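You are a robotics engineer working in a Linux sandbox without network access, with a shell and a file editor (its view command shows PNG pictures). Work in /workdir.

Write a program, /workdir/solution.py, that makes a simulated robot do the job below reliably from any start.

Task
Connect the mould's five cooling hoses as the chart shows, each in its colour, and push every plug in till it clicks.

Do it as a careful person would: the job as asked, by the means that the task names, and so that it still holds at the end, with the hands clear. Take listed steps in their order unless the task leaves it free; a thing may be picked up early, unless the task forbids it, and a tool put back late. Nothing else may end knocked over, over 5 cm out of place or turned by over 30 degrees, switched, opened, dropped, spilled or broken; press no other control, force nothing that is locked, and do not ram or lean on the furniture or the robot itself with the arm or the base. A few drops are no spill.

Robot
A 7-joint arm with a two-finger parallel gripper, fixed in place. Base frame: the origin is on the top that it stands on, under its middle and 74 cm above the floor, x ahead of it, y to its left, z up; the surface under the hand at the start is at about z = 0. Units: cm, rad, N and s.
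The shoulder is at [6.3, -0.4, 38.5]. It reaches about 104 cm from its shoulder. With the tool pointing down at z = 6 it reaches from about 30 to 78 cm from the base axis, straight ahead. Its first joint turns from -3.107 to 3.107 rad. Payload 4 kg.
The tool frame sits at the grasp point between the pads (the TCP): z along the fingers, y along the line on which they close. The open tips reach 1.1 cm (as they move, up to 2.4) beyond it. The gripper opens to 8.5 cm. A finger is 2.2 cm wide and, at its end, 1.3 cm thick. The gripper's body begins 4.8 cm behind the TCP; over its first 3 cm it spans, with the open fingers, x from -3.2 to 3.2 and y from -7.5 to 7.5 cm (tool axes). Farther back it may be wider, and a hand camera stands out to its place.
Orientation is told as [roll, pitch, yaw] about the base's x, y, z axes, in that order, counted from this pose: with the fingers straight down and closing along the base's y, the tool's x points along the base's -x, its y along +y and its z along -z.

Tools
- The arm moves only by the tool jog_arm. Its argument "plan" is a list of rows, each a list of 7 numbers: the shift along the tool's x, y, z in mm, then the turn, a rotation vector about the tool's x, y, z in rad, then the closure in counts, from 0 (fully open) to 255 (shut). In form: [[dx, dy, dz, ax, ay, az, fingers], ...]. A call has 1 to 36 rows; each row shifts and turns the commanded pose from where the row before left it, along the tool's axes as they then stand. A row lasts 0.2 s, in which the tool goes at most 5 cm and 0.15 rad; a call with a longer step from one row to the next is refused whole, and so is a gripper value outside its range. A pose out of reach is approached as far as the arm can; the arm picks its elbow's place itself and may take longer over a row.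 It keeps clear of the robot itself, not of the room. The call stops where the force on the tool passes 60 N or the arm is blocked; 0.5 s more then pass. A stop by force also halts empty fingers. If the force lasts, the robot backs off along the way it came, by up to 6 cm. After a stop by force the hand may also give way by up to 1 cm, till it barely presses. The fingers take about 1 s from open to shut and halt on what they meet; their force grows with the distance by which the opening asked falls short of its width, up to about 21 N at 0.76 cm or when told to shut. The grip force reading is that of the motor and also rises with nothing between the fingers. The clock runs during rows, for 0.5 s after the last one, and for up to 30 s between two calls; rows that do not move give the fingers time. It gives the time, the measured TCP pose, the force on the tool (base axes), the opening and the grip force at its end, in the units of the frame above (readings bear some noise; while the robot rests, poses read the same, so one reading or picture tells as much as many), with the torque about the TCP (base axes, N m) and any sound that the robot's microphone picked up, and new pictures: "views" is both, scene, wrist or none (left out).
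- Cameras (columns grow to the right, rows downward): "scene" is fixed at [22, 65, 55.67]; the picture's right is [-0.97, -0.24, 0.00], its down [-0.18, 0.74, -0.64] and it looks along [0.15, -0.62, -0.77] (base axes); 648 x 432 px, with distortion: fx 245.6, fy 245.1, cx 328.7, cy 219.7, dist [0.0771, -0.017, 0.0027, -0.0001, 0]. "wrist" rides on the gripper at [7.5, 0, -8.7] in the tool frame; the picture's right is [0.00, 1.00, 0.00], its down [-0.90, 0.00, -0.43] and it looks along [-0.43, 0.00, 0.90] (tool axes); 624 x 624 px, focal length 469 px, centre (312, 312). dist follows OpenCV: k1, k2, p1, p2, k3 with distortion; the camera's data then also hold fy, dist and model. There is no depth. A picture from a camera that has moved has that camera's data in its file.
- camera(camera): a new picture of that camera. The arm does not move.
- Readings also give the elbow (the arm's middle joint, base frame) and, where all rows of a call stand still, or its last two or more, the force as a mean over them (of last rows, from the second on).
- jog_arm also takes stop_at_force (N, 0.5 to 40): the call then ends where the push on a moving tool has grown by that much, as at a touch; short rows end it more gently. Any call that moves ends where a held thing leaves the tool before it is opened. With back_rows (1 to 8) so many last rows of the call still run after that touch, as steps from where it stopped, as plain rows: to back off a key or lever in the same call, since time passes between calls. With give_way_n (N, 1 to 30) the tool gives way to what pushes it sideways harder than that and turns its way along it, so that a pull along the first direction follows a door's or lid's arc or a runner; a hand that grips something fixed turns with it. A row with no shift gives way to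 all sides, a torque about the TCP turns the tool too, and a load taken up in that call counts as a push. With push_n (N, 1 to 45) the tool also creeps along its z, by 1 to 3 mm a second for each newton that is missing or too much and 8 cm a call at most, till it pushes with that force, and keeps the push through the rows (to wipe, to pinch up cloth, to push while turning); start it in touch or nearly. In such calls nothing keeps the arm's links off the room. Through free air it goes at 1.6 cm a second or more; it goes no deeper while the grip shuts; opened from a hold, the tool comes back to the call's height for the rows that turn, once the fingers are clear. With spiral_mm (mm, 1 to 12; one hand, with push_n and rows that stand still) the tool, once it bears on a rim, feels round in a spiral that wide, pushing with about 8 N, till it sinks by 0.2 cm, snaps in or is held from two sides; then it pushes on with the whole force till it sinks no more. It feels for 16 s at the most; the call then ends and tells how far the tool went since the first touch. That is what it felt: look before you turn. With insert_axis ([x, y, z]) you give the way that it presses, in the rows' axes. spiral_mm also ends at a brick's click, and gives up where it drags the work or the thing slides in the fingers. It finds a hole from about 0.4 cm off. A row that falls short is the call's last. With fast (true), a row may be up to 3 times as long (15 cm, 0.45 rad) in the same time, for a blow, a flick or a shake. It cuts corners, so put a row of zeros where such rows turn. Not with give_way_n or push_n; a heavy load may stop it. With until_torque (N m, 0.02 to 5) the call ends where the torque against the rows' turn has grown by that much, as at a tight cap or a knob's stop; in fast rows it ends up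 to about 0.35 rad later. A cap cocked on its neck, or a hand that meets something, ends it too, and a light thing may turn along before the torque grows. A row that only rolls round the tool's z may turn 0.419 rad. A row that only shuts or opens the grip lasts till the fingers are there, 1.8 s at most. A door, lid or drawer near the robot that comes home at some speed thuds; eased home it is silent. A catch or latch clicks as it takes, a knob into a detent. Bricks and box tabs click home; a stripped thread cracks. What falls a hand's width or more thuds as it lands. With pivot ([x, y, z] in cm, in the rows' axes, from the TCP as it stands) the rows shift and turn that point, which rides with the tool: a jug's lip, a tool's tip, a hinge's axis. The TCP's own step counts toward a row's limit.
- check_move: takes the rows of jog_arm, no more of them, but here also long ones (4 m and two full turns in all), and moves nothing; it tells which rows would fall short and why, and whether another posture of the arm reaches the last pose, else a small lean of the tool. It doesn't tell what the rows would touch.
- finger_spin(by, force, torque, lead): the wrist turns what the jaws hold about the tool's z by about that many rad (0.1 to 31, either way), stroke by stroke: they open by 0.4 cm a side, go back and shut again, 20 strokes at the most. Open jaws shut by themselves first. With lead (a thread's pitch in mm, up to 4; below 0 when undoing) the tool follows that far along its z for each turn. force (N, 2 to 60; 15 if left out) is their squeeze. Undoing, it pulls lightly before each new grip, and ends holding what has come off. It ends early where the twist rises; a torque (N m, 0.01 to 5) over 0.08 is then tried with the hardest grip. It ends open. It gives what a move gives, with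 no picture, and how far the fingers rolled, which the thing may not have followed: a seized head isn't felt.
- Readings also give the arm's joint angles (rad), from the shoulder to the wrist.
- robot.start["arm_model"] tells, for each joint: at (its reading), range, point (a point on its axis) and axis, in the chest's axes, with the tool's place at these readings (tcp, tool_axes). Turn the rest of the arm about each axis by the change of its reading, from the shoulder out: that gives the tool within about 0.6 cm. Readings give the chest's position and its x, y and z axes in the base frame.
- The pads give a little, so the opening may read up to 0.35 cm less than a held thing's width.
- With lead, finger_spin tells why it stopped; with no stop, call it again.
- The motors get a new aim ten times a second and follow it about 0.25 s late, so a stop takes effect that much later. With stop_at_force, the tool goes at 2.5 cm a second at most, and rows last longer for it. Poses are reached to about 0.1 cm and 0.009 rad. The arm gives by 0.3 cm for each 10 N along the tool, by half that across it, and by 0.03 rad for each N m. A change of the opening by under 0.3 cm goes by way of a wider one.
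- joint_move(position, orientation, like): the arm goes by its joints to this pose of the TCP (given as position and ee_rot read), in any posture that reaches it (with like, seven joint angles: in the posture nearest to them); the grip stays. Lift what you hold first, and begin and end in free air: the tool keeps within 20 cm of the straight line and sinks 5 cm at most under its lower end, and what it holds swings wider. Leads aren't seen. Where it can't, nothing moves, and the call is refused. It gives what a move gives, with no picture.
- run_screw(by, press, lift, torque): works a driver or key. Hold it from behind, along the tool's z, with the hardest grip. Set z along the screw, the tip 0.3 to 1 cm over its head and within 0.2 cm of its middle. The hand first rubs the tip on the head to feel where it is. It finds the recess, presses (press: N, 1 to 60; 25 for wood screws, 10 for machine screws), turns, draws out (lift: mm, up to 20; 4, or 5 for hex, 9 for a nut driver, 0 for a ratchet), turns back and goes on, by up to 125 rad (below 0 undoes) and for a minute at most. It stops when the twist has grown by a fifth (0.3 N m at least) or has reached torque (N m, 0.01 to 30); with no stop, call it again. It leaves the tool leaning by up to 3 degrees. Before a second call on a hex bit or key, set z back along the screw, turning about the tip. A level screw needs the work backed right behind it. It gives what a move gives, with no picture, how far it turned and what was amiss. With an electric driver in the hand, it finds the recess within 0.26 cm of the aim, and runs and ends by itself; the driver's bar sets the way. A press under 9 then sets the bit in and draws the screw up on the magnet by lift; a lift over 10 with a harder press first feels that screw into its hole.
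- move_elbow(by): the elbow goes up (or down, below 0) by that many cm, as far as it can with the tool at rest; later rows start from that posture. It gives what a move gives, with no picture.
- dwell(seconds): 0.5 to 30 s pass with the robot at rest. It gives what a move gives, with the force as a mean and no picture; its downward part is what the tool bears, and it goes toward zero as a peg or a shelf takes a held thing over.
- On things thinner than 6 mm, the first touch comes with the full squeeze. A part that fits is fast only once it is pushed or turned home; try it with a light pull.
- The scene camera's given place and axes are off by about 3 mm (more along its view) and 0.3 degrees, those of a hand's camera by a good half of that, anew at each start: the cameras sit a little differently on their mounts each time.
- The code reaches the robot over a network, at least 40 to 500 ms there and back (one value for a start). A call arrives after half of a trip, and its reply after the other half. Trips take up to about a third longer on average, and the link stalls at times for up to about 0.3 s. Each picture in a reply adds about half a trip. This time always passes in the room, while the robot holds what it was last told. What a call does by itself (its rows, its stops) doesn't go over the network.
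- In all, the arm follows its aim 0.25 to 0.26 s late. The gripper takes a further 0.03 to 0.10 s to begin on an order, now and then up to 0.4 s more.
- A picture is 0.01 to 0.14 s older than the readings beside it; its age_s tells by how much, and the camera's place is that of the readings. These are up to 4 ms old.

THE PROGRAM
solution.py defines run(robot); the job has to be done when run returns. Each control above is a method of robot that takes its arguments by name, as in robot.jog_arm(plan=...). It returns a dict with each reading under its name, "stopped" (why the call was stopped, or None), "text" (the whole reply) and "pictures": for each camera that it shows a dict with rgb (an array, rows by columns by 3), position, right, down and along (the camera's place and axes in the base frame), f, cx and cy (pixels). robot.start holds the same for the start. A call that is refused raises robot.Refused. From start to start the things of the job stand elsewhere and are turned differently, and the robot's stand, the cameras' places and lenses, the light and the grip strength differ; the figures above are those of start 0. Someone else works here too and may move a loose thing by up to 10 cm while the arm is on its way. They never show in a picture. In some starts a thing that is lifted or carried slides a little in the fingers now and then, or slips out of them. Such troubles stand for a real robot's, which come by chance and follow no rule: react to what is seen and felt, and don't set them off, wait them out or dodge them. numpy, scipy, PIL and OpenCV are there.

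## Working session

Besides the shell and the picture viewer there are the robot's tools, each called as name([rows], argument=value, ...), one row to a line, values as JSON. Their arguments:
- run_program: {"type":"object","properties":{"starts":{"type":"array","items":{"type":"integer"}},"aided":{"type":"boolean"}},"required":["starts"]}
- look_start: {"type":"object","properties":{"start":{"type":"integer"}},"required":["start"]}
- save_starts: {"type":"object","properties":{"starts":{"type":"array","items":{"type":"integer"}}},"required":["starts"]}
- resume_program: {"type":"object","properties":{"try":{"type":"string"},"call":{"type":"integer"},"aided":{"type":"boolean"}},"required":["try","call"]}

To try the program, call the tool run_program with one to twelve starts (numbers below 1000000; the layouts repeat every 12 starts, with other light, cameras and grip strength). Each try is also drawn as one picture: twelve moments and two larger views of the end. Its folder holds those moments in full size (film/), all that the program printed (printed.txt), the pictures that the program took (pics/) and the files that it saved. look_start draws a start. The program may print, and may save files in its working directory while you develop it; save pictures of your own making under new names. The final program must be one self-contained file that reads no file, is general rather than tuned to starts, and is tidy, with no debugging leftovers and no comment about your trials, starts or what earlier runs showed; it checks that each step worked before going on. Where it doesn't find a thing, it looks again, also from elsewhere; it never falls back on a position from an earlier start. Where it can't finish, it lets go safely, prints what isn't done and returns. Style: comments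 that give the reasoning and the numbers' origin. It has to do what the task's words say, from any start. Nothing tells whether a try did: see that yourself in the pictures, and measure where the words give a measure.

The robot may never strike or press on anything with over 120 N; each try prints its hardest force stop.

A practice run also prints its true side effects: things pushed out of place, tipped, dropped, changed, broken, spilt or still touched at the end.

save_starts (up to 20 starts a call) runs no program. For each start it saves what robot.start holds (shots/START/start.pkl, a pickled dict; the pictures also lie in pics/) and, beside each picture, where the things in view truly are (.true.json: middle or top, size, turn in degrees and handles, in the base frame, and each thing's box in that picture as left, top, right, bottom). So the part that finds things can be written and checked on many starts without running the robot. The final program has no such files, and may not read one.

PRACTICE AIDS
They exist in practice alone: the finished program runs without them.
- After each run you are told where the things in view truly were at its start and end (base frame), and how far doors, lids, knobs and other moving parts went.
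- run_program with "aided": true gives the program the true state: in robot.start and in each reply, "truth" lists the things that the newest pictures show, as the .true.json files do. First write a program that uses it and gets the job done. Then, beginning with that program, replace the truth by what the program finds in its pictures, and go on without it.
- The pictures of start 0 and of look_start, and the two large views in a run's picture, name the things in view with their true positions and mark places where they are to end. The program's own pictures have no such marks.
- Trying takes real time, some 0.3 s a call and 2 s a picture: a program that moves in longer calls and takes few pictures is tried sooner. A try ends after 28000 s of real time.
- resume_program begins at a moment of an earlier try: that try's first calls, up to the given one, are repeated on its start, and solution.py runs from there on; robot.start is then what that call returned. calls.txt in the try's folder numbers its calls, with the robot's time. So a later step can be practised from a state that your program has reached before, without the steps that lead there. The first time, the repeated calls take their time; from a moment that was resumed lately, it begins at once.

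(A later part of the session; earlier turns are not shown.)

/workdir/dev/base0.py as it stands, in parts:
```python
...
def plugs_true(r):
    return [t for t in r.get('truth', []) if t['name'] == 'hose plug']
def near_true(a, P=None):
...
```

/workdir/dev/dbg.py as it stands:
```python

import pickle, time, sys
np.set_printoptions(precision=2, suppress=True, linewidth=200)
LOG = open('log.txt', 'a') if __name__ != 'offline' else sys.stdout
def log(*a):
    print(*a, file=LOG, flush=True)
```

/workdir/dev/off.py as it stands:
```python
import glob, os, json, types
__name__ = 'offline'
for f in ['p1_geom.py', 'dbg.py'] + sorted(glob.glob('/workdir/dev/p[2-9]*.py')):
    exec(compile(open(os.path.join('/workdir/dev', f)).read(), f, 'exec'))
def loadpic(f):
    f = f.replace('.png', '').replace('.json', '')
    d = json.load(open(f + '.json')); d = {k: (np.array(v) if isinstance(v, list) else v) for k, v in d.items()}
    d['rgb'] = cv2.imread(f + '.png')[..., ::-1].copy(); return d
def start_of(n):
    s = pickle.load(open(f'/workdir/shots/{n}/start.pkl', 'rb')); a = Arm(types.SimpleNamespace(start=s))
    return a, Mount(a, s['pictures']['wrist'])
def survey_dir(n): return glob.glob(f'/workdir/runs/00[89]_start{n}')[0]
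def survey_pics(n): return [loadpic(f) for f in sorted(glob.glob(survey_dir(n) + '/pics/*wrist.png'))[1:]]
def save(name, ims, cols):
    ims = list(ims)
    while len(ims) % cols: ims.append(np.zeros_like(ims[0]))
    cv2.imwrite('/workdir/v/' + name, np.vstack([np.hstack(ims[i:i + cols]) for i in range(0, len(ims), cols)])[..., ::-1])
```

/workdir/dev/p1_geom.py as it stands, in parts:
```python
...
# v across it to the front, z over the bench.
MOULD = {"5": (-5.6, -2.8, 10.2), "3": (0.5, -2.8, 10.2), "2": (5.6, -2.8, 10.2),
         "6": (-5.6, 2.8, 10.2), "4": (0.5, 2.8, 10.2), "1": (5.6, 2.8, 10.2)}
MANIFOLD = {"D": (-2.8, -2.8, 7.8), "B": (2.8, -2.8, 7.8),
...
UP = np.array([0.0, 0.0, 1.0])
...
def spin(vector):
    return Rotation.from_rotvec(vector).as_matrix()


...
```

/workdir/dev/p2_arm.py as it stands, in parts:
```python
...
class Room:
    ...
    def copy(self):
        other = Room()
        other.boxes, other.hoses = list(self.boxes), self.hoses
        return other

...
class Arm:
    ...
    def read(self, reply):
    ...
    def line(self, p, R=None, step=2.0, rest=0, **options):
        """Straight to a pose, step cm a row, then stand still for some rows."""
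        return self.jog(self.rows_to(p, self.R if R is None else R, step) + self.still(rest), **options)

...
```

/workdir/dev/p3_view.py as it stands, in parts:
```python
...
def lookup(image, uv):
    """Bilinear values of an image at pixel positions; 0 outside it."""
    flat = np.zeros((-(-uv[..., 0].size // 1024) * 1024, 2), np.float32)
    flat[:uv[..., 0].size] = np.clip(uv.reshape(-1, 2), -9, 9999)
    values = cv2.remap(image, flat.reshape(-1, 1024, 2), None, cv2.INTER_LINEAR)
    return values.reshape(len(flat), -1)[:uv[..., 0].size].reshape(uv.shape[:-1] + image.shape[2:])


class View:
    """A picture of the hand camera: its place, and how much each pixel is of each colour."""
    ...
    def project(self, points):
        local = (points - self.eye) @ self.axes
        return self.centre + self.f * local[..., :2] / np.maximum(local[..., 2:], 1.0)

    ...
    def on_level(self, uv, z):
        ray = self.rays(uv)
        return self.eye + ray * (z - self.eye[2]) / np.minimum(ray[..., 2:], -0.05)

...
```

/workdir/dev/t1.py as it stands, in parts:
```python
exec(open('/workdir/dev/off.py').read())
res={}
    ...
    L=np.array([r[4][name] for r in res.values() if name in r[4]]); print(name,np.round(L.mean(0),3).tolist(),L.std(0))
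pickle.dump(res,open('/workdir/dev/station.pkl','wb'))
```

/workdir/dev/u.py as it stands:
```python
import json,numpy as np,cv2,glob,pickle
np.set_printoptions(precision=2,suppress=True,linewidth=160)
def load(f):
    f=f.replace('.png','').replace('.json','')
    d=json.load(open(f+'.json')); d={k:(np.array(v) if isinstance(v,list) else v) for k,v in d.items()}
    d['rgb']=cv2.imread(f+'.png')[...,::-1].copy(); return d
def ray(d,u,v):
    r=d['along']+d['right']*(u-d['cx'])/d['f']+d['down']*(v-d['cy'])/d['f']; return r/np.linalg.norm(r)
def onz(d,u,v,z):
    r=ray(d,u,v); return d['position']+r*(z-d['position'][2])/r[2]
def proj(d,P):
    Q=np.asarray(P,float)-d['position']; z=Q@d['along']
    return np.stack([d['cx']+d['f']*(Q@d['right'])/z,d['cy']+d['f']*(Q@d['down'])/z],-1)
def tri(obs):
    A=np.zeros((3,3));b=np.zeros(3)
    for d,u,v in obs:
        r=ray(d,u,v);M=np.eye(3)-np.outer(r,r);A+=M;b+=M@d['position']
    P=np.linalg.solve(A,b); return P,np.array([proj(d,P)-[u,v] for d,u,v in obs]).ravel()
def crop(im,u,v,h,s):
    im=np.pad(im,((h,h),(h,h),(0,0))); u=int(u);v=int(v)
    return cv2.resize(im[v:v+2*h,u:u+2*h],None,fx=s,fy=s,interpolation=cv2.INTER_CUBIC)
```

```bash
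cd /workdir/dev; sed -i 's/(-5.6, -2.8, 10.2)/(-5.5, -2.8, 10.3)/; s/(0.5, -2.8, 10.2)/(0.5, -2.8, 10.3)/; s/(5.6, -2.8, 10.2)/(5.5, -2.8, 10.3)/; s/(-5.6, 2.8, 10.2)/(-5.5, 2.8, 10.3)/; s/(0.5, 2.8, 10.2)/(0.5, 2.8, 10.3)/; s/(5.6, 2.8, 10.2)/(5.5, 2.8, 10.3)/' p1_geom.py; python3 t1.py 2>&1 | grep -E 'calib|chart' | cut -c1-130
cat > t3.py <<'EOF'
exec(open('/workdir/dev/off.py').read())
res=pickle.load(open('station.pkl','rb')); ims=[]
for n,k,z in ((0,0,0),(2,1,0),(10,0,0),(11,1,0)):
    a,m=start_of(n); P=survey_pics(n); m.error=res[n][0]; mo=res[n][1]; v=View(P[k],m,8.5); Rm=spin(UP*mo[2])
    U,W=np.meshgrid(np.arange(-60,36,.1),np.arange(-16,32,.1)[::-1]); pts=np.stack([U,W,U*0+z],-1)@Rm.T+np.r_[mo[:2],0]
    im=(np.clip(lookup(v.rgb,v.project(pts)),0,1)*255).astype(np.uint8).copy()
    for x in range(-60,36,10): cv2.line(im,(10*(x+60),0),(10*(x+60),480),(0,255,0)); cv2.putText(im,str(x),(10*(x+60)+2,12),0,.4,(0,0,0))
    for y in range(-10,32,10): cv2.line(im,(0,319-10*y),(960,319-10*y),(0,255,0)); cv2.putText(im,str(y),(2,317-10*y),0,.4,(0,0,0))
    ims.append(im)
save('m.png',ims,2)
for n in range(12):
    mo=res[n][1]; Rm=spin(UP*mo[2]); T=json.load(open(f'../shots/{n}/pics/000_scene.true.json'))['things']
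    L=np.array([Rm.T@(t['centre']-np.r_[mo[:2],0]) for t in T if t['name']=='hose plug']); print(n,'u',L[:,0].min().round(),L[:,0].max().round(),'v',L[:,1].min().round(1),L[:,1].max().round(1))
from u import tri,load
P='../runs/003_start0/pics/'; d={k:load(P+f'{k:03d}_wrist') for k in (2,7,9)}
a,m=start_of(0); v=View(d[2],m,8.5)
for uv,z in (((334,62),10),((12,62),10),((334,77),6.8),((206,257),.6),((292,257),.6),((292,142),.6),((468,300),0)): print(uv,v.on_level(uv,z))
EOF
python3 t3.py
```

```text
calibrate 33 33 rms 0.14 err [-0.07 -0.09  0.19] [-2.14  1.45  2.63] dz -0.01
   chart [ 11.89 -17.43  13.3 ] -2.0 robot [-50.11 -10.94   0.  ]
calibrate 29 29 rms 0.20 err [-0.05 -0.17  0.14] [1.66 0.37 0.06] dz -0.04
   chart [ 16.74 -18.42  13.3 ] 13.0 robot [-59.98  -5.91   0.  ]
calibrate 36 36 rms 0.14 err [-0.18 -0.07  0.02] [-1.69 -0.16 -0.14] dz 0.05
calibrate 33 33 rms 0.21 err [-0.03  0.07  0.12] [-0.75 -1.72 -0.13] dz -0.04
   chart [ 13.82 -27.86  13.3 ] -10.0 robot [-64.98  13.95   0.  ]
calibrate 31 31 rms 0.12 err [0.17 0.03 0.07] [-1.62  0.97  0.89] dz -0.07
   chart [  7.79 -21.02  13.3 ] -14.0 robot [-65.05  -6.06   0.  ]
calibrate 29 29 rms 0.13 err [-0.09  0.   -0.1 ] [-0.46 -3.45 -1.01] dz -0.07
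   chart [ 23.08 -17.73  13.3 ] 18.0 robot [-59.96   8.91   0.  ]
calibrate 25 25 rms 0.16 err [-0.07  0.2   0.23] [1.69 0.87 1.92] dz 0.02
calibrate 40 40 rms 0.19 err [ 0.01  0.12 -0.16] [-3.38 -2.53  2.06] dz 0.01
calibrate 35 35 rms 0.14 err [ 0.04  0.03 -0.02] [ 5.15 -0.82  1.09] dz 0.03
   chart [ 15.56 -19.83  13.3 ] -11.0 robot [-54.94  -0.95   0.  ]
calibrate 26 26 rms 0.13 err [ 0.12 -0.03  0.3 ] [ 0.77 -0.05 -1.33] dz 0.03
   chart [  8.83 -25.2   13.3 ] 3.0 robot [-64.93   3.99   0.  ]
calibrate 27 27 rms 0.14 err [ 0.12 -0.15 -0.16] [-1.11 -2.34 -0.59] dz 0.03
calibrate 39 39 rms 0.21 err [-0.18  0.09  0.1 ] [-0.9  -2.08  0.67] dz -0.07
   chart [  7.52 -22.74  13.3 ] 5.0 robot [44.97 14.01  0.  ]
0 u -43.0 18.0 v 6.9 25.8
1 u -42.0 25.0 v 8.6 27.4
2 u -38.0 24.0 v 8.3 25.8
3 u -41.0 25.0 v 6.8 25.7
4 u -43.0 20.0 v 8.7 24.1
5 u -34.0 23.0 v 6.7 24.7
6 u -43.0 21.0 v 10.2 24.6
7 u -45.0 21.0 v 8.1 24.3
8 u -43.0 23.0 v 5.9 25.4
9 u -44.0 25.0 v 7.7 26.2
10 u -44.0 25.0 v 10.1 24.2
11 u -35.0 26.0 v 6.9 24.3
(334, 62) [12.   21.46 10.  ]
(12, 62) [ 12.1  -13.38  10.  ]
(334, 77) [12.14 21.68  6.8 ]
(206, 257) [32.41  5.29  0.6 ]
(292, 257) [32.47 16.49  0.6 ]
(292, 142) [17.6  16.61  0.6 ]
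(468, 300) [38.27 39.89  0.  ]
```

View /workdir/v/m.png

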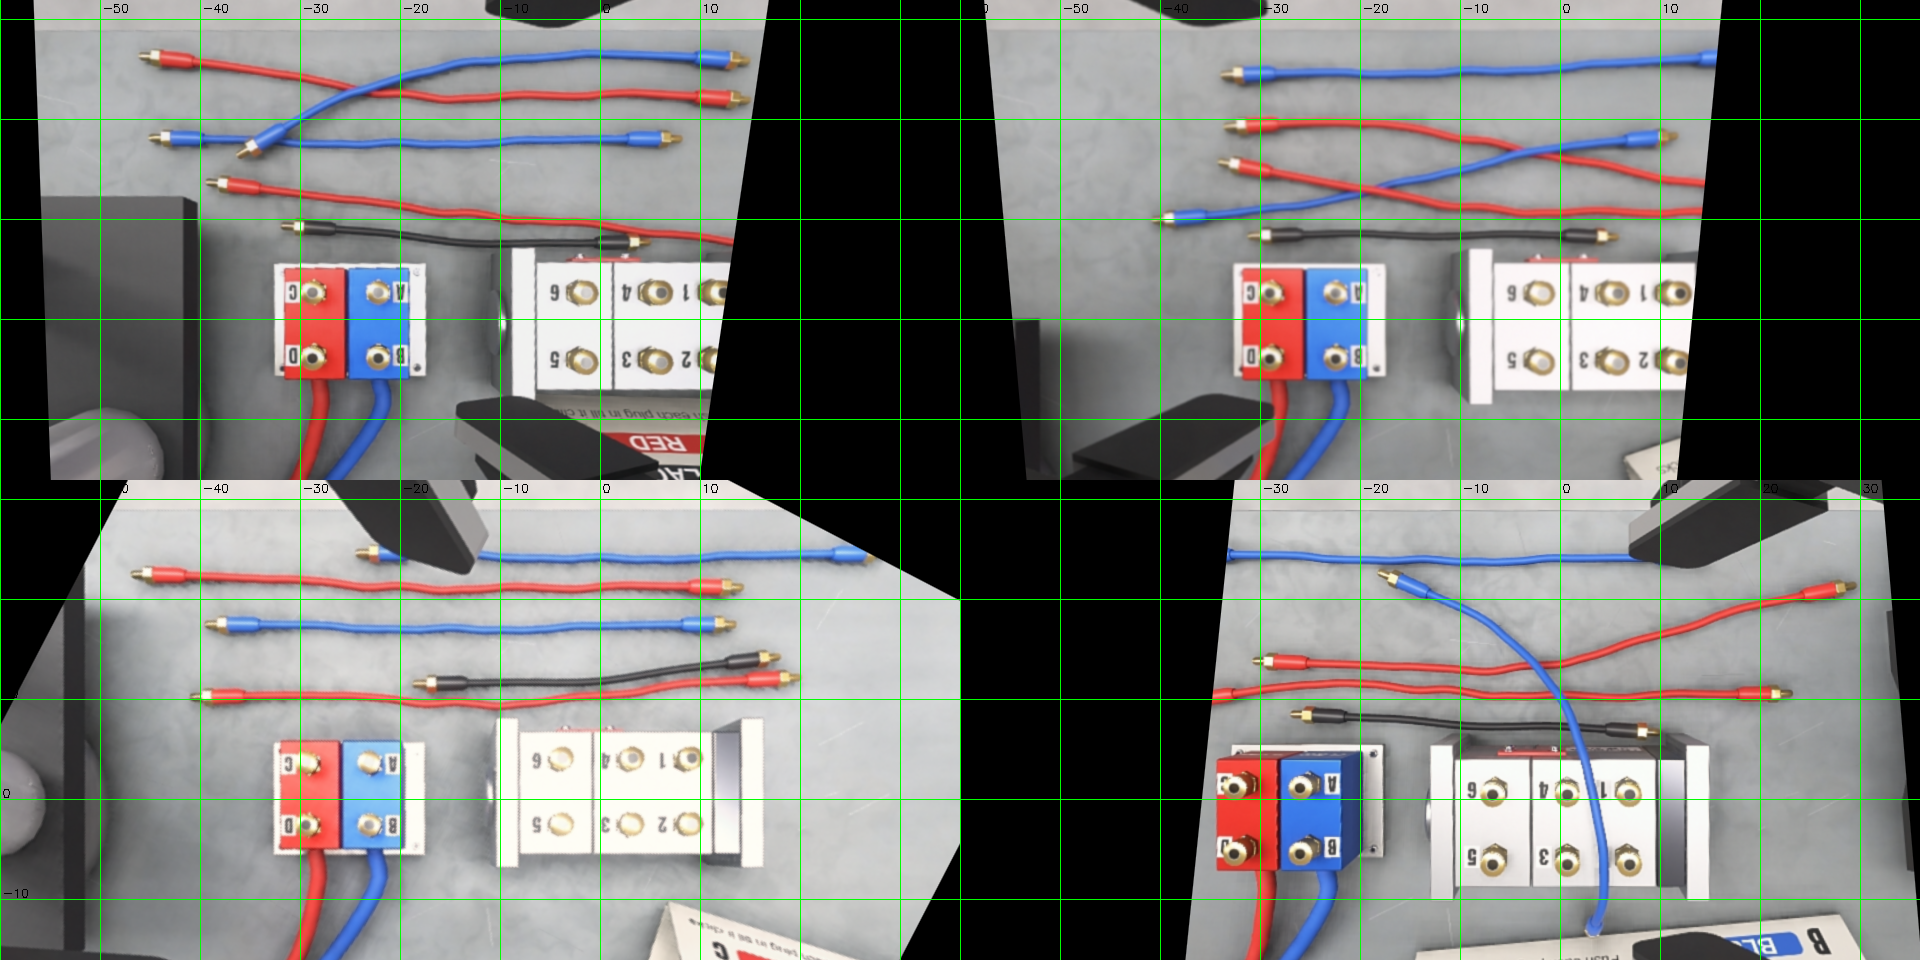

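```bash
cd /workdir; ls dev; wc -l dev/p*.py; cat dev/p1_geom.py dev/dbg.py
```

```text
base0.py
dbg.py
e1.py
e2.py
e3.py
e4.py
kin.py
mont.py
off.py
p1_geom.py
p2_arm.py
p3_view.py
station.pkl
t1.py
t2.py
t3.py
u.py
   96 dev/p1_geom.py
  275 dev/p2_arm.py
  199 dev/p3_view.py
  570 total
"""Connect the mould's five cooling hoses as the chart shows.

The hand camera finds the sockets, the plugs and the run of each hose. A plug is
taken with the fingers leaning towards its tip, so that it can be stood upright
over its socket with the hose leaving freely behind it, and is pushed in till it
snaps. Units are cm, rad and N unless a name says otherwise.
"""
import itertools
import math

import cv2
import numpy as np
from scipy.optimize import least_squares
from scipy.spatial import cKDTree
from scipy.spatial.transform import Rotation

# ---------------------------------------------------------------- the job

# The chart, in working order. The hand works from the bench's front, so the hoses of
# the back row go in first, then the one that crosses the rows, then the front row.
STAGES = ((("blue", "B", "3"), ("red", "D", "5")),
          (("red", "C", "2"),),
          (("blue", "A", "6"),),
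          (("black", "4", "1"),))
COLOURS = ("red", "blue", "black")

# Sizes of the parts, measured with the hand camera.
HOSE_LENGTH = {"red": 50.0, "blue": 42.0, "black": 26.0}  # between the plugs
HOSE_RADIUS = 0.4
PLUG_LENGTH, SLEEVE_END, HEX_END = 5.4, 3.2, 4.0  # counted from the hose's end
SLEEVE_RADIUS, HEX_RADIUS, NIPPLE_RADIUS = 0.75, 0.85, 0.4
BORE_RADIUS, SOCKET_RADIUS = 0.42, 1.0
# Socket mouths in their block's frame: u along the bench away from the manifold,
# v across it to the front, z over the bench.
MOULD = {"5": (-5.5, -2.8, 10.3), "3": (0.5, -2.8, 10.3), "2": (5.5, -2.8, 10.3),
         "6": (-5.5, 2.8, 10.3), "4": (0.5, 2.8, 10.3), "1": (5.5, 2.8, 10.3)}
MANIFOLD = {"D": (-2.8, -2.8, 7.8), "B": (2.8, -2.8, 7.8),
            "C": (-2.8, 2.8, 7.8), "A": (2.8, 2.8, 7.8)}

UP = np.array([0.0, 0.0, 1.0])
FINGERS_DOWN = np.diag([-1.0, 1.0, -1.0])  # the tool's axes at roll = pitch = yaw = 0
WIDE = 8.5  # the gripper's full opening


class Stuck(Exception):
    """A step can't be done from here; the message says which."""


def unit(v):
    v = np.asarray(v, float)
    return v / (np.linalg.norm(v, axis=-1, keepdims=True) + 1e-12)


def norm(v):
    return np.linalg.norm(v, axis=-1)


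def dot(a, b):
    return np.sum(np.multiply(a, b), axis=-1)


def across(v, axis):
    """The unit vector along the part of v that is square to the axis."""
    return unit(v - axis * dot(v, axis)[..., None])


def square_to(axis):
    """Two unit vectors square to the axis and to each other."""
    helper = np.where(np.abs(axis[..., 2:]) < 0.9, UP, [1.0, 0.0, 0.0])
    first = unit(np.cross(helper, axis))
    return first, np.cross(axis, first)


def spin(vector):
    return Rotation.from_rotvec(vector).as_matrix()


def turn_between(R0, R1):
    """The rotation vector, in base axes, that takes R0 to R1."""
    return Rotation.from_matrix(R1 @ np.swapaxes(R0, -1, -2)).as_rotvec()


def heading(angle):
    return np.stack([np.cos(angle), np.sin(angle), np.zeros_like(angle)], -1)


def wrap(angle):
    return (angle + math.pi) % (2 * math.pi) - math.pi


def resample(line, step):
    """Points along a polyline, at most step apart."""
    s = np.r_[0, np.cumsum(norm(np.diff(line, axis=0)))]
    t = np.linspace(0, s[-1], max(2, int(math.ceil(s[-1] / step)) + 1))
    return np.stack([np.interp(t, s, c) for c in np.transpose(line)], -1)


import pickle, time, sys
np.set_printoptions(precision=2, suppress=True, linewidth=200)
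LOG = open('log.txt', 'a') if __name__ != 'offline' else sys.stdout
def log(*a):
    print(*a, file=LOG, flush=True)
```

```bash
cd /workdir; cat dev/p2_arm.py
```

```text
# ---------------------------------------------------------------- the arm

class Kinematics:
    """The arm's model from robot.start. All methods work on stacks of postures."""

    def __init__(self, start):
        model = start["arm_model"]
        chest, origin = np.array(start["chest axes"]).T, np.array(start["chest position"])
        self.at = np.array(model["at"])
        self.low, self.high = np.array(model["range"]).T
        self.points = np.array(model["point"]) @ chest.T + origin
        self.axes = unit(np.array(model["axis"]) @ chest.T)
        self.cross = np.array([np.cross(np.eye(3), a) for a in self.axes])
        self.tcp = chest @ model["tcp"] + origin
        self.tool = Rotation.from_matrix(chest @ np.array(model["tool_axes"]).T).as_matrix()

    def forward(self, q):
        """The TCP, the tool's axes, and each joint's point and axis."""
        R, shift = np.broadcast_to(np.eye(3), q.shape[:-1] + (3, 3)), 0.0
        points, axes = [], []
        for i, K in enumerate(self.cross):
            points.append(R @ self.points[i] + shift)
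            axes.append(R @ self.axes[i])
            angle = (q[..., i] - self.at[i])[..., None, None]
            R = R @ (np.eye(3) + np.sin(angle) * K + (1 - np.cos(angle)) * (K @ K))
            shift = points[i] - R @ self.points[i]
        return R @ self.tcp + shift, R @ self.tool, np.stack(points, -2), np.stack(axes, -2)

    def solve(self, p, R, q, rounds, swivel=1.0):
        """Damped Newton steps from q to the poses; swivel = 0 holds the third joint."""
        weight = np.array([1, 1, swivel, 1, 1, 1, 1])[:, None]
        for k in range(rounds + 1):
            p1, R1, points, axes = self.forward(q)
            # 30 cm, the hand's length, count as much as one radian.
            miss = np.concatenate([(p - p1) / 30, turn_between(R1, R)], -1)
            if k == rounds:
                return q, norm(miss) < 0.004
            J = weight * np.concatenate([np.cross(axes, p1[:, None] - points) / 30, axes], -1)
            damping = (0.0003 + 0.03 * np.minimum(norm(miss), 1))[:, None, None] * np.eye(6)
            step = (J @ np.linalg.solve(np.swapaxes(J, 1, 2) @ J + damping, miss[..., None]))[..., 0]
            q = q + step * np.minimum(1, 0.7 / (norm(step) + 1e-9))[:, None]
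            q[:, 3] = np.clip(q[:, 3], 0.1, 2.8)  # the elbow stays bent the same way

    def room_to_limits(self, q):
        return np.minimum(q - self.low, self.high - q).min(-1)

    def postures(self, p, R):
        """Elbow-up postures for a stack of poses, and the pose that each one is for."""
        swivels = np.array([0.0, -0.6, 0.6])
        owner = np.repeat(np.arange(len(p)), len(swivels))
        p, R, swivel = p[owner], R[owner], np.tile(swivels, len(p))
        wrist = p - 31 * R[:, :, 2] - self.points[1]  # the wrist is 31 cm behind the TCP
        q = np.tile([0.0, 0.7, 0.0, 1.4, 0.0, 1.0, 0.0], (len(p), 1))
        q[:, 0], q[:, 2] = np.arctan2(wrist[:, 1], wrist[:, 0]) + 0.5 * swivel, swivel
        x = np.einsum("nij,ni->nj", self.forward(q)[1], R[:, :, 0])
        q[:, 6] = -np.arctan2(x[:, 1], x[:, 0])
        q, reached = self.solve(p, R, q, 22, swivel=0.0)
        flipped = q * [1, 1, 1, 1, 1, -1, 1] + [0, 0, 0, 0, math.pi, 0, math.pi]
        q, owner, reached = wrap(np.r_[q, flipped]), np.r_[owner, owner], np.r_[reached, reached]
        good = reached & (self.room_to_limits(q) > 0.05) & (q[:, 3] > 0.25)
        return q[good], owner[good]


def tip_reach(opening):
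    """How far the fingertips stand beyond the TCP: they swing on 5.75 cm links."""
    return math.sqrt(5.75 ** 2 - (opening / 2 - 0.57) ** 2) - 3.32


def finger_balls(opening):
    """Balls (x, y, z, radius in tool axes) that fill the two fingers and their links."""
    y, z = opening / 2, tip_reach(opening)
    one = [(x, y + 0.6, z - back, 0.6) for x in (-0.55, 0.55) for back in (0.55, 1.5, 2.5)]
    one += [(0, y + 1.2, z - 3.6, 1.35), (0, y + 2.0, z - 5.0, 1.35), (0, y + 0.8, z - 5.2, 1.9),
            (0, y / 2 + 4.1, z / 2 - 6.1, 1.2), (0, 5.7, -7.1, 1.2), (0, y / 2 + 1.0, -5.5, 2.1)]
    one = np.array(one)
    return np.r_[one, one * [1, -1, 1, 1]]


# The rest of the hand: palm, body, plug box, camera and its arm, wrist module, wrist.
HAND_BALLS = np.array([
    (0, -1.8, -8.5, 3.0), (0, 1.8, -8.5, 3.0), (0, 0, -11.5, 4.0), (-4.4, 0, -9.6, 2.1),
    (-4.4, 0, -12, 2.1), (8.1, 0, -9.9, 2.1), (5.3, 0, -11.3, 1.3), (5.3, -3, -14.7, 2.2),
    (5.3, 0, -14.7, 2.2), (5.3, 3, -14.7, 2.2), (0, 0, -15.5, 4.3), (0, 0, -20, 4.5),
    (0, 0, -25, 5.0), (0, 0, -31, 6.0)])


class Room:
    """What the arm must keep off: upright rounded boxes, the bench, and the hoses."""

    def __init__(self):
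        self.boxes = []
        self.hoses = None
        self.add((0, 4, 5), (12.5, 18, 5.5))  # the robot's plate
        self.add((-5, 17.5, 70), (0, 0, 60), radius=4.0)  # the pole on it
        self.add((6, 0, 24), (0, 0, 15), radius=5.5)  # the arm's own foot and shoulder

    def add(self, centre, half, yaw=0.0, radius=0.0):
        self.boxes.append((np.array(centre, float), np.array(half, float), spin(UP * yaw), radius))

    def copy(self):
        other = Room()
        other.boxes, other.hoses = list(self.boxes), self.hoses
        return other

    def distance(self, points):
        """From points to the nearest box, the bench left aside."""
        nearest = np.full(points.shape[:-1], np.inf)
        for centre, half, axes, radius in self.boxes:
            out = np.abs((points - centre) @ axes) - half
            inside = np.minimum(out.max(-1), 0)
            nearest = np.minimum(nearest, norm(np.maximum(out, 0)) + inside - radius)
        return nearest

    def clearance(self, centres, radii):
        """The gap from each ball to the nearest hard thing."""
        return np.minimum(self.distance(centres), centres[..., 2]) - radii

    def hose_gap(self, centres, radii):
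        """The gap from each ball to the nearest hose or loose plug; 3 cm is far enough."""
        if self.hoses is None:
            return np.full(centres.shape[:-1], 3.0)
        tree, thickness = self.hoses
        far, index = tree.query(centres, distance_upper_bound=10.0)
        return np.minimum(far - np.r_[thickness, 0][index] - radii, 3.0)


def place(balls, p, R):
    """The centres of balls that ride on the tool, at a stack of poses."""
    return p[..., None, :] + balls[:, :3] @ np.swapaxes(R, -1, -2)


class Arm:
    """Moves the robot and keeps its latest readings."""

    def __init__(self, robot):
        self.robot = robot
        self.kin = Kinematics(robot.start)
        self.room = Room()
        self.closure = 0
        self.load = np.zeros((0, 4))  # balls for a plug in the fingers
        self.read(robot.start)

    def read(self, reply):
        self.p = np.array(reply["position"], float)
        self.R = Rotation.from_euler("xyz", reply["ee_rot"]).as_matrix() @ FINGERS_DOWN
        self.q = np.array(reply["joint angles"], float)
        self.opening = reply["opening"]
        self.force = np.array(reply.get("mean force", reply["wrist_force"]), float)
        self.heard = str(reply.get("heard", ""))
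        self.stopped = reply["stopped"]
        return reply

    # Short straight moves, by jog_arm.

    def rows_to(self, p, R, step):
        turn = self.R.T @ turn_between(self.R, R)
        count = min(30, max(1, math.ceil(max(norm(p - self.p) / step, norm(turn) / 0.1))))
        return [[*(10 * (self.R @ spin(turn * i / count)).T @ (p - self.p) / count),
                 *(turn / count), self.closure] for i in range(count)]

    def jog(self, rows, **options):
        return self.read(self.robot.jog_arm(plan=[[float(v) for v in row] for row in rows], **options))

    def still(self, count):
        return [[0, 0, 0, 0, 0, 0, self.closure]] * count

    def line(self, p, R=None, step=2.0, rest=0, **options):
        """Straight to a pose, step cm a row, then stand still for some rows."""
        return self.jog(self.rows_to(p, self.R if R is None else R, step) + self.still(rest), **options)

    def fingers(self, opening):
        self.closure = int(round(np.clip(255 * (1 - opening / 8.55), 0, 255)))
        return self.jog(self.still(1))

    # Long moves, planned in joint space and run by joint_move.

    def gaps(self, q, opening=None):
        """For postures, the least gap to hard things and the least gap to hoses."""
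        p, R, joints, _ = self.kin.forward(q)
        hand = np.r_[finger_balls(self.opening if opening is None else opening), HAND_BALLS]
        shoulder, elbow, wrist = (joints[..., i, None, :] for i in (1, 3, 5))
        upper = shoulder + (elbow - shoulder) * np.array([[0.5], [0.75], [1.0]])
        fore = elbow + (wrist - elbow) * np.array([[0.25], [0.5], [0.75]])
        balls = np.r_[hand, self.load]
        centres = np.concatenate([place(balls, p, R), upper, fore], -2)
        radii = np.r_[balls[:, 3], 5.5, 5.5, 7.0, 5.5, 5.5, 5.5]
        soft = self.room.hose_gap(centres[..., :len(hand), :], hand[:, 3])
        return self.room.clearance(centres, radii).min(-1), soft.min(-1)

    def bands(self, starts, goals, bows, knots=13):
        """Smooth joint paths on which the TCP bows out of the straight line by a vector."""
        t = np.linspace(0, 1, knots)[:, None]
        q = starts[:, None] + (goals - starts)[:, None] * t
        p0, p1 = self.kin.forward(starts)[0][:, None], self.kin.forward(goals)[0][:, None]
        way = p0 + (p1 - p0) * (t * t * (3 - 2 * t)) + bows[:, None] * np.sin(math.pi * t) ** 0.8
        for k in range(10):
            if k < 7:
                q[:, 1:-1] = (q[:, :-2] + 2 * q[:, 1:-1] + q[:, 2:]) / 4
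            p, _, points, axes = self.kin.forward(q[:, 1:-1])
            J = np.cross(axes, p[..., None, :] - points)
            miss = (way[:, 1:-1] - p)[..., None]
            step = (J @ np.linalg.solve(np.swapaxes(J, -1, -2) @ J + 30 * np.eye(3), miss))[..., 0]
            q[:, 1:-1] = np.clip(q[:, 1:-1] + step, self.kin.low + 0.08, self.kin.high - 0.08)
        between = (q[:, :-1] + q[:, 1:]) / 2
        return np.insert(q, np.arange(1, knots), between, axis=1)

    def path_costs(self, paths, opening=None):
        """Joint travel plus a price for brushing hoses; infinite near anything hard."""
        hard, soft = self.gaps(paths, opening)
        # 2 cm to spare, but for the ends, which may lie closer to something.
        ramp = 0.5 * np.arange(paths.shape[1])
        wanted = np.minimum(2.0, np.minimum(hard[:, :1] + ramp, hard[:, -1:] + ramp[::-1]) - 0.6)
        cost = norm(np.diff(paths, axis=1)).sum(1) + 0.6 * np.maximum(0, 1.5 - soft[:, 1:-1]).sum(1)
        return np.where((hard >= wanted).all(1), cost, np.inf)

    def plan(self, goals, prices=0.0, lifts=(0, 8, 18, 30)):
        """The cheapest clear path to one of the goal postures, and that goal's index."""
        prices = prices + np.zeros(len(goals))
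        order = np.argsort(norm(goals - self.q) + prices)
        for first in range(0, min(len(order), 36), 6):
            index = np.repeat(order[first:first + 6], len(lifts))
            bows = np.resize(lifts, len(index))[:, None] * UP
            paths = self.bands(np.tile(self.q, (len(index), 1)), goals[index], bows)
            costs = self.path_costs(paths) + prices[index]
            if np.isfinite(costs.min()):
                return paths[costs.argmin()], index[costs.argmin()]
        raise Stuck("no clear way for the arm")

    def follow(self, path, end=None):
        """Run a path in as few joint moves as keep within 1.5 cm of it."""
        marks = np.array([(0, 0, 2, 0), (8, 0, -10, 0), (0, 0, -31, 0)], float)
        p, R = self.kin.forward(path)[:2]
        planned = place(marks, p, R)
        if end is not None:
            p[-1], R[-1] = end
        here, reach = 0, len(path)
        while here < len(path) - 1:
            for there in range(min(len(path) - 1, here + reach), here, -1):
                straight = np.linspace(path[here], path[there], 2 * (there - here) + 1)
                swept = place(marks, *self.kin.forward(straight)[:2])
                off = norm(swept[:, None] - planned[here:there + 1]).max(-1).min(0).max()
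                if off < 1.5:
                    break
            angles = Rotation.from_matrix(R[there] @ FINGERS_DOWN).as_euler("xyz")
            try:
                self.read(self.robot.joint_move(position=p[there].tolist(), orientation=angles.tolist(),
                                                like=path[there].tolist()))
            except self.robot.Refused:
                log('joint_move refused', here, there, path[there])
                if there == here + 1:
                    raise Stuck("the arm refused a move") from None
                reach = (there - here) // 2
                continue
            if self.stopped:
                raise Stuck(f"the arm was stopped: {self.stopped}")
            here, reach = there, len(path)

    def travel(self, p, R, prices=0.0):
        """Go to the handiest of a stack of poses; gives its index."""
        goals, owner = self.kin.postures(p, R)
        hard, soft = self.gaps(goals)
        price = (prices + np.zeros(len(p)))[owner] + self.strain(goals) + 2 * np.maximum(0, 2 - soft)
        clear = hard > 1.5
        if not clear.any():
            raise Stuck("no clear posture for the arm")
        path, index = self.plan(goals[clear], price[clear])
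        index = owner[clear][index]
        self.follow(path, (p[index], R[index]))
        return index

    def strain(self, q):
        """A price for postures near a joint's limit or with the elbow swung out."""
        return 6 * np.maximum(0, 0.35 - self.kin.room_to_limits(q)) + 0.5 * np.abs(q[..., 2])
```

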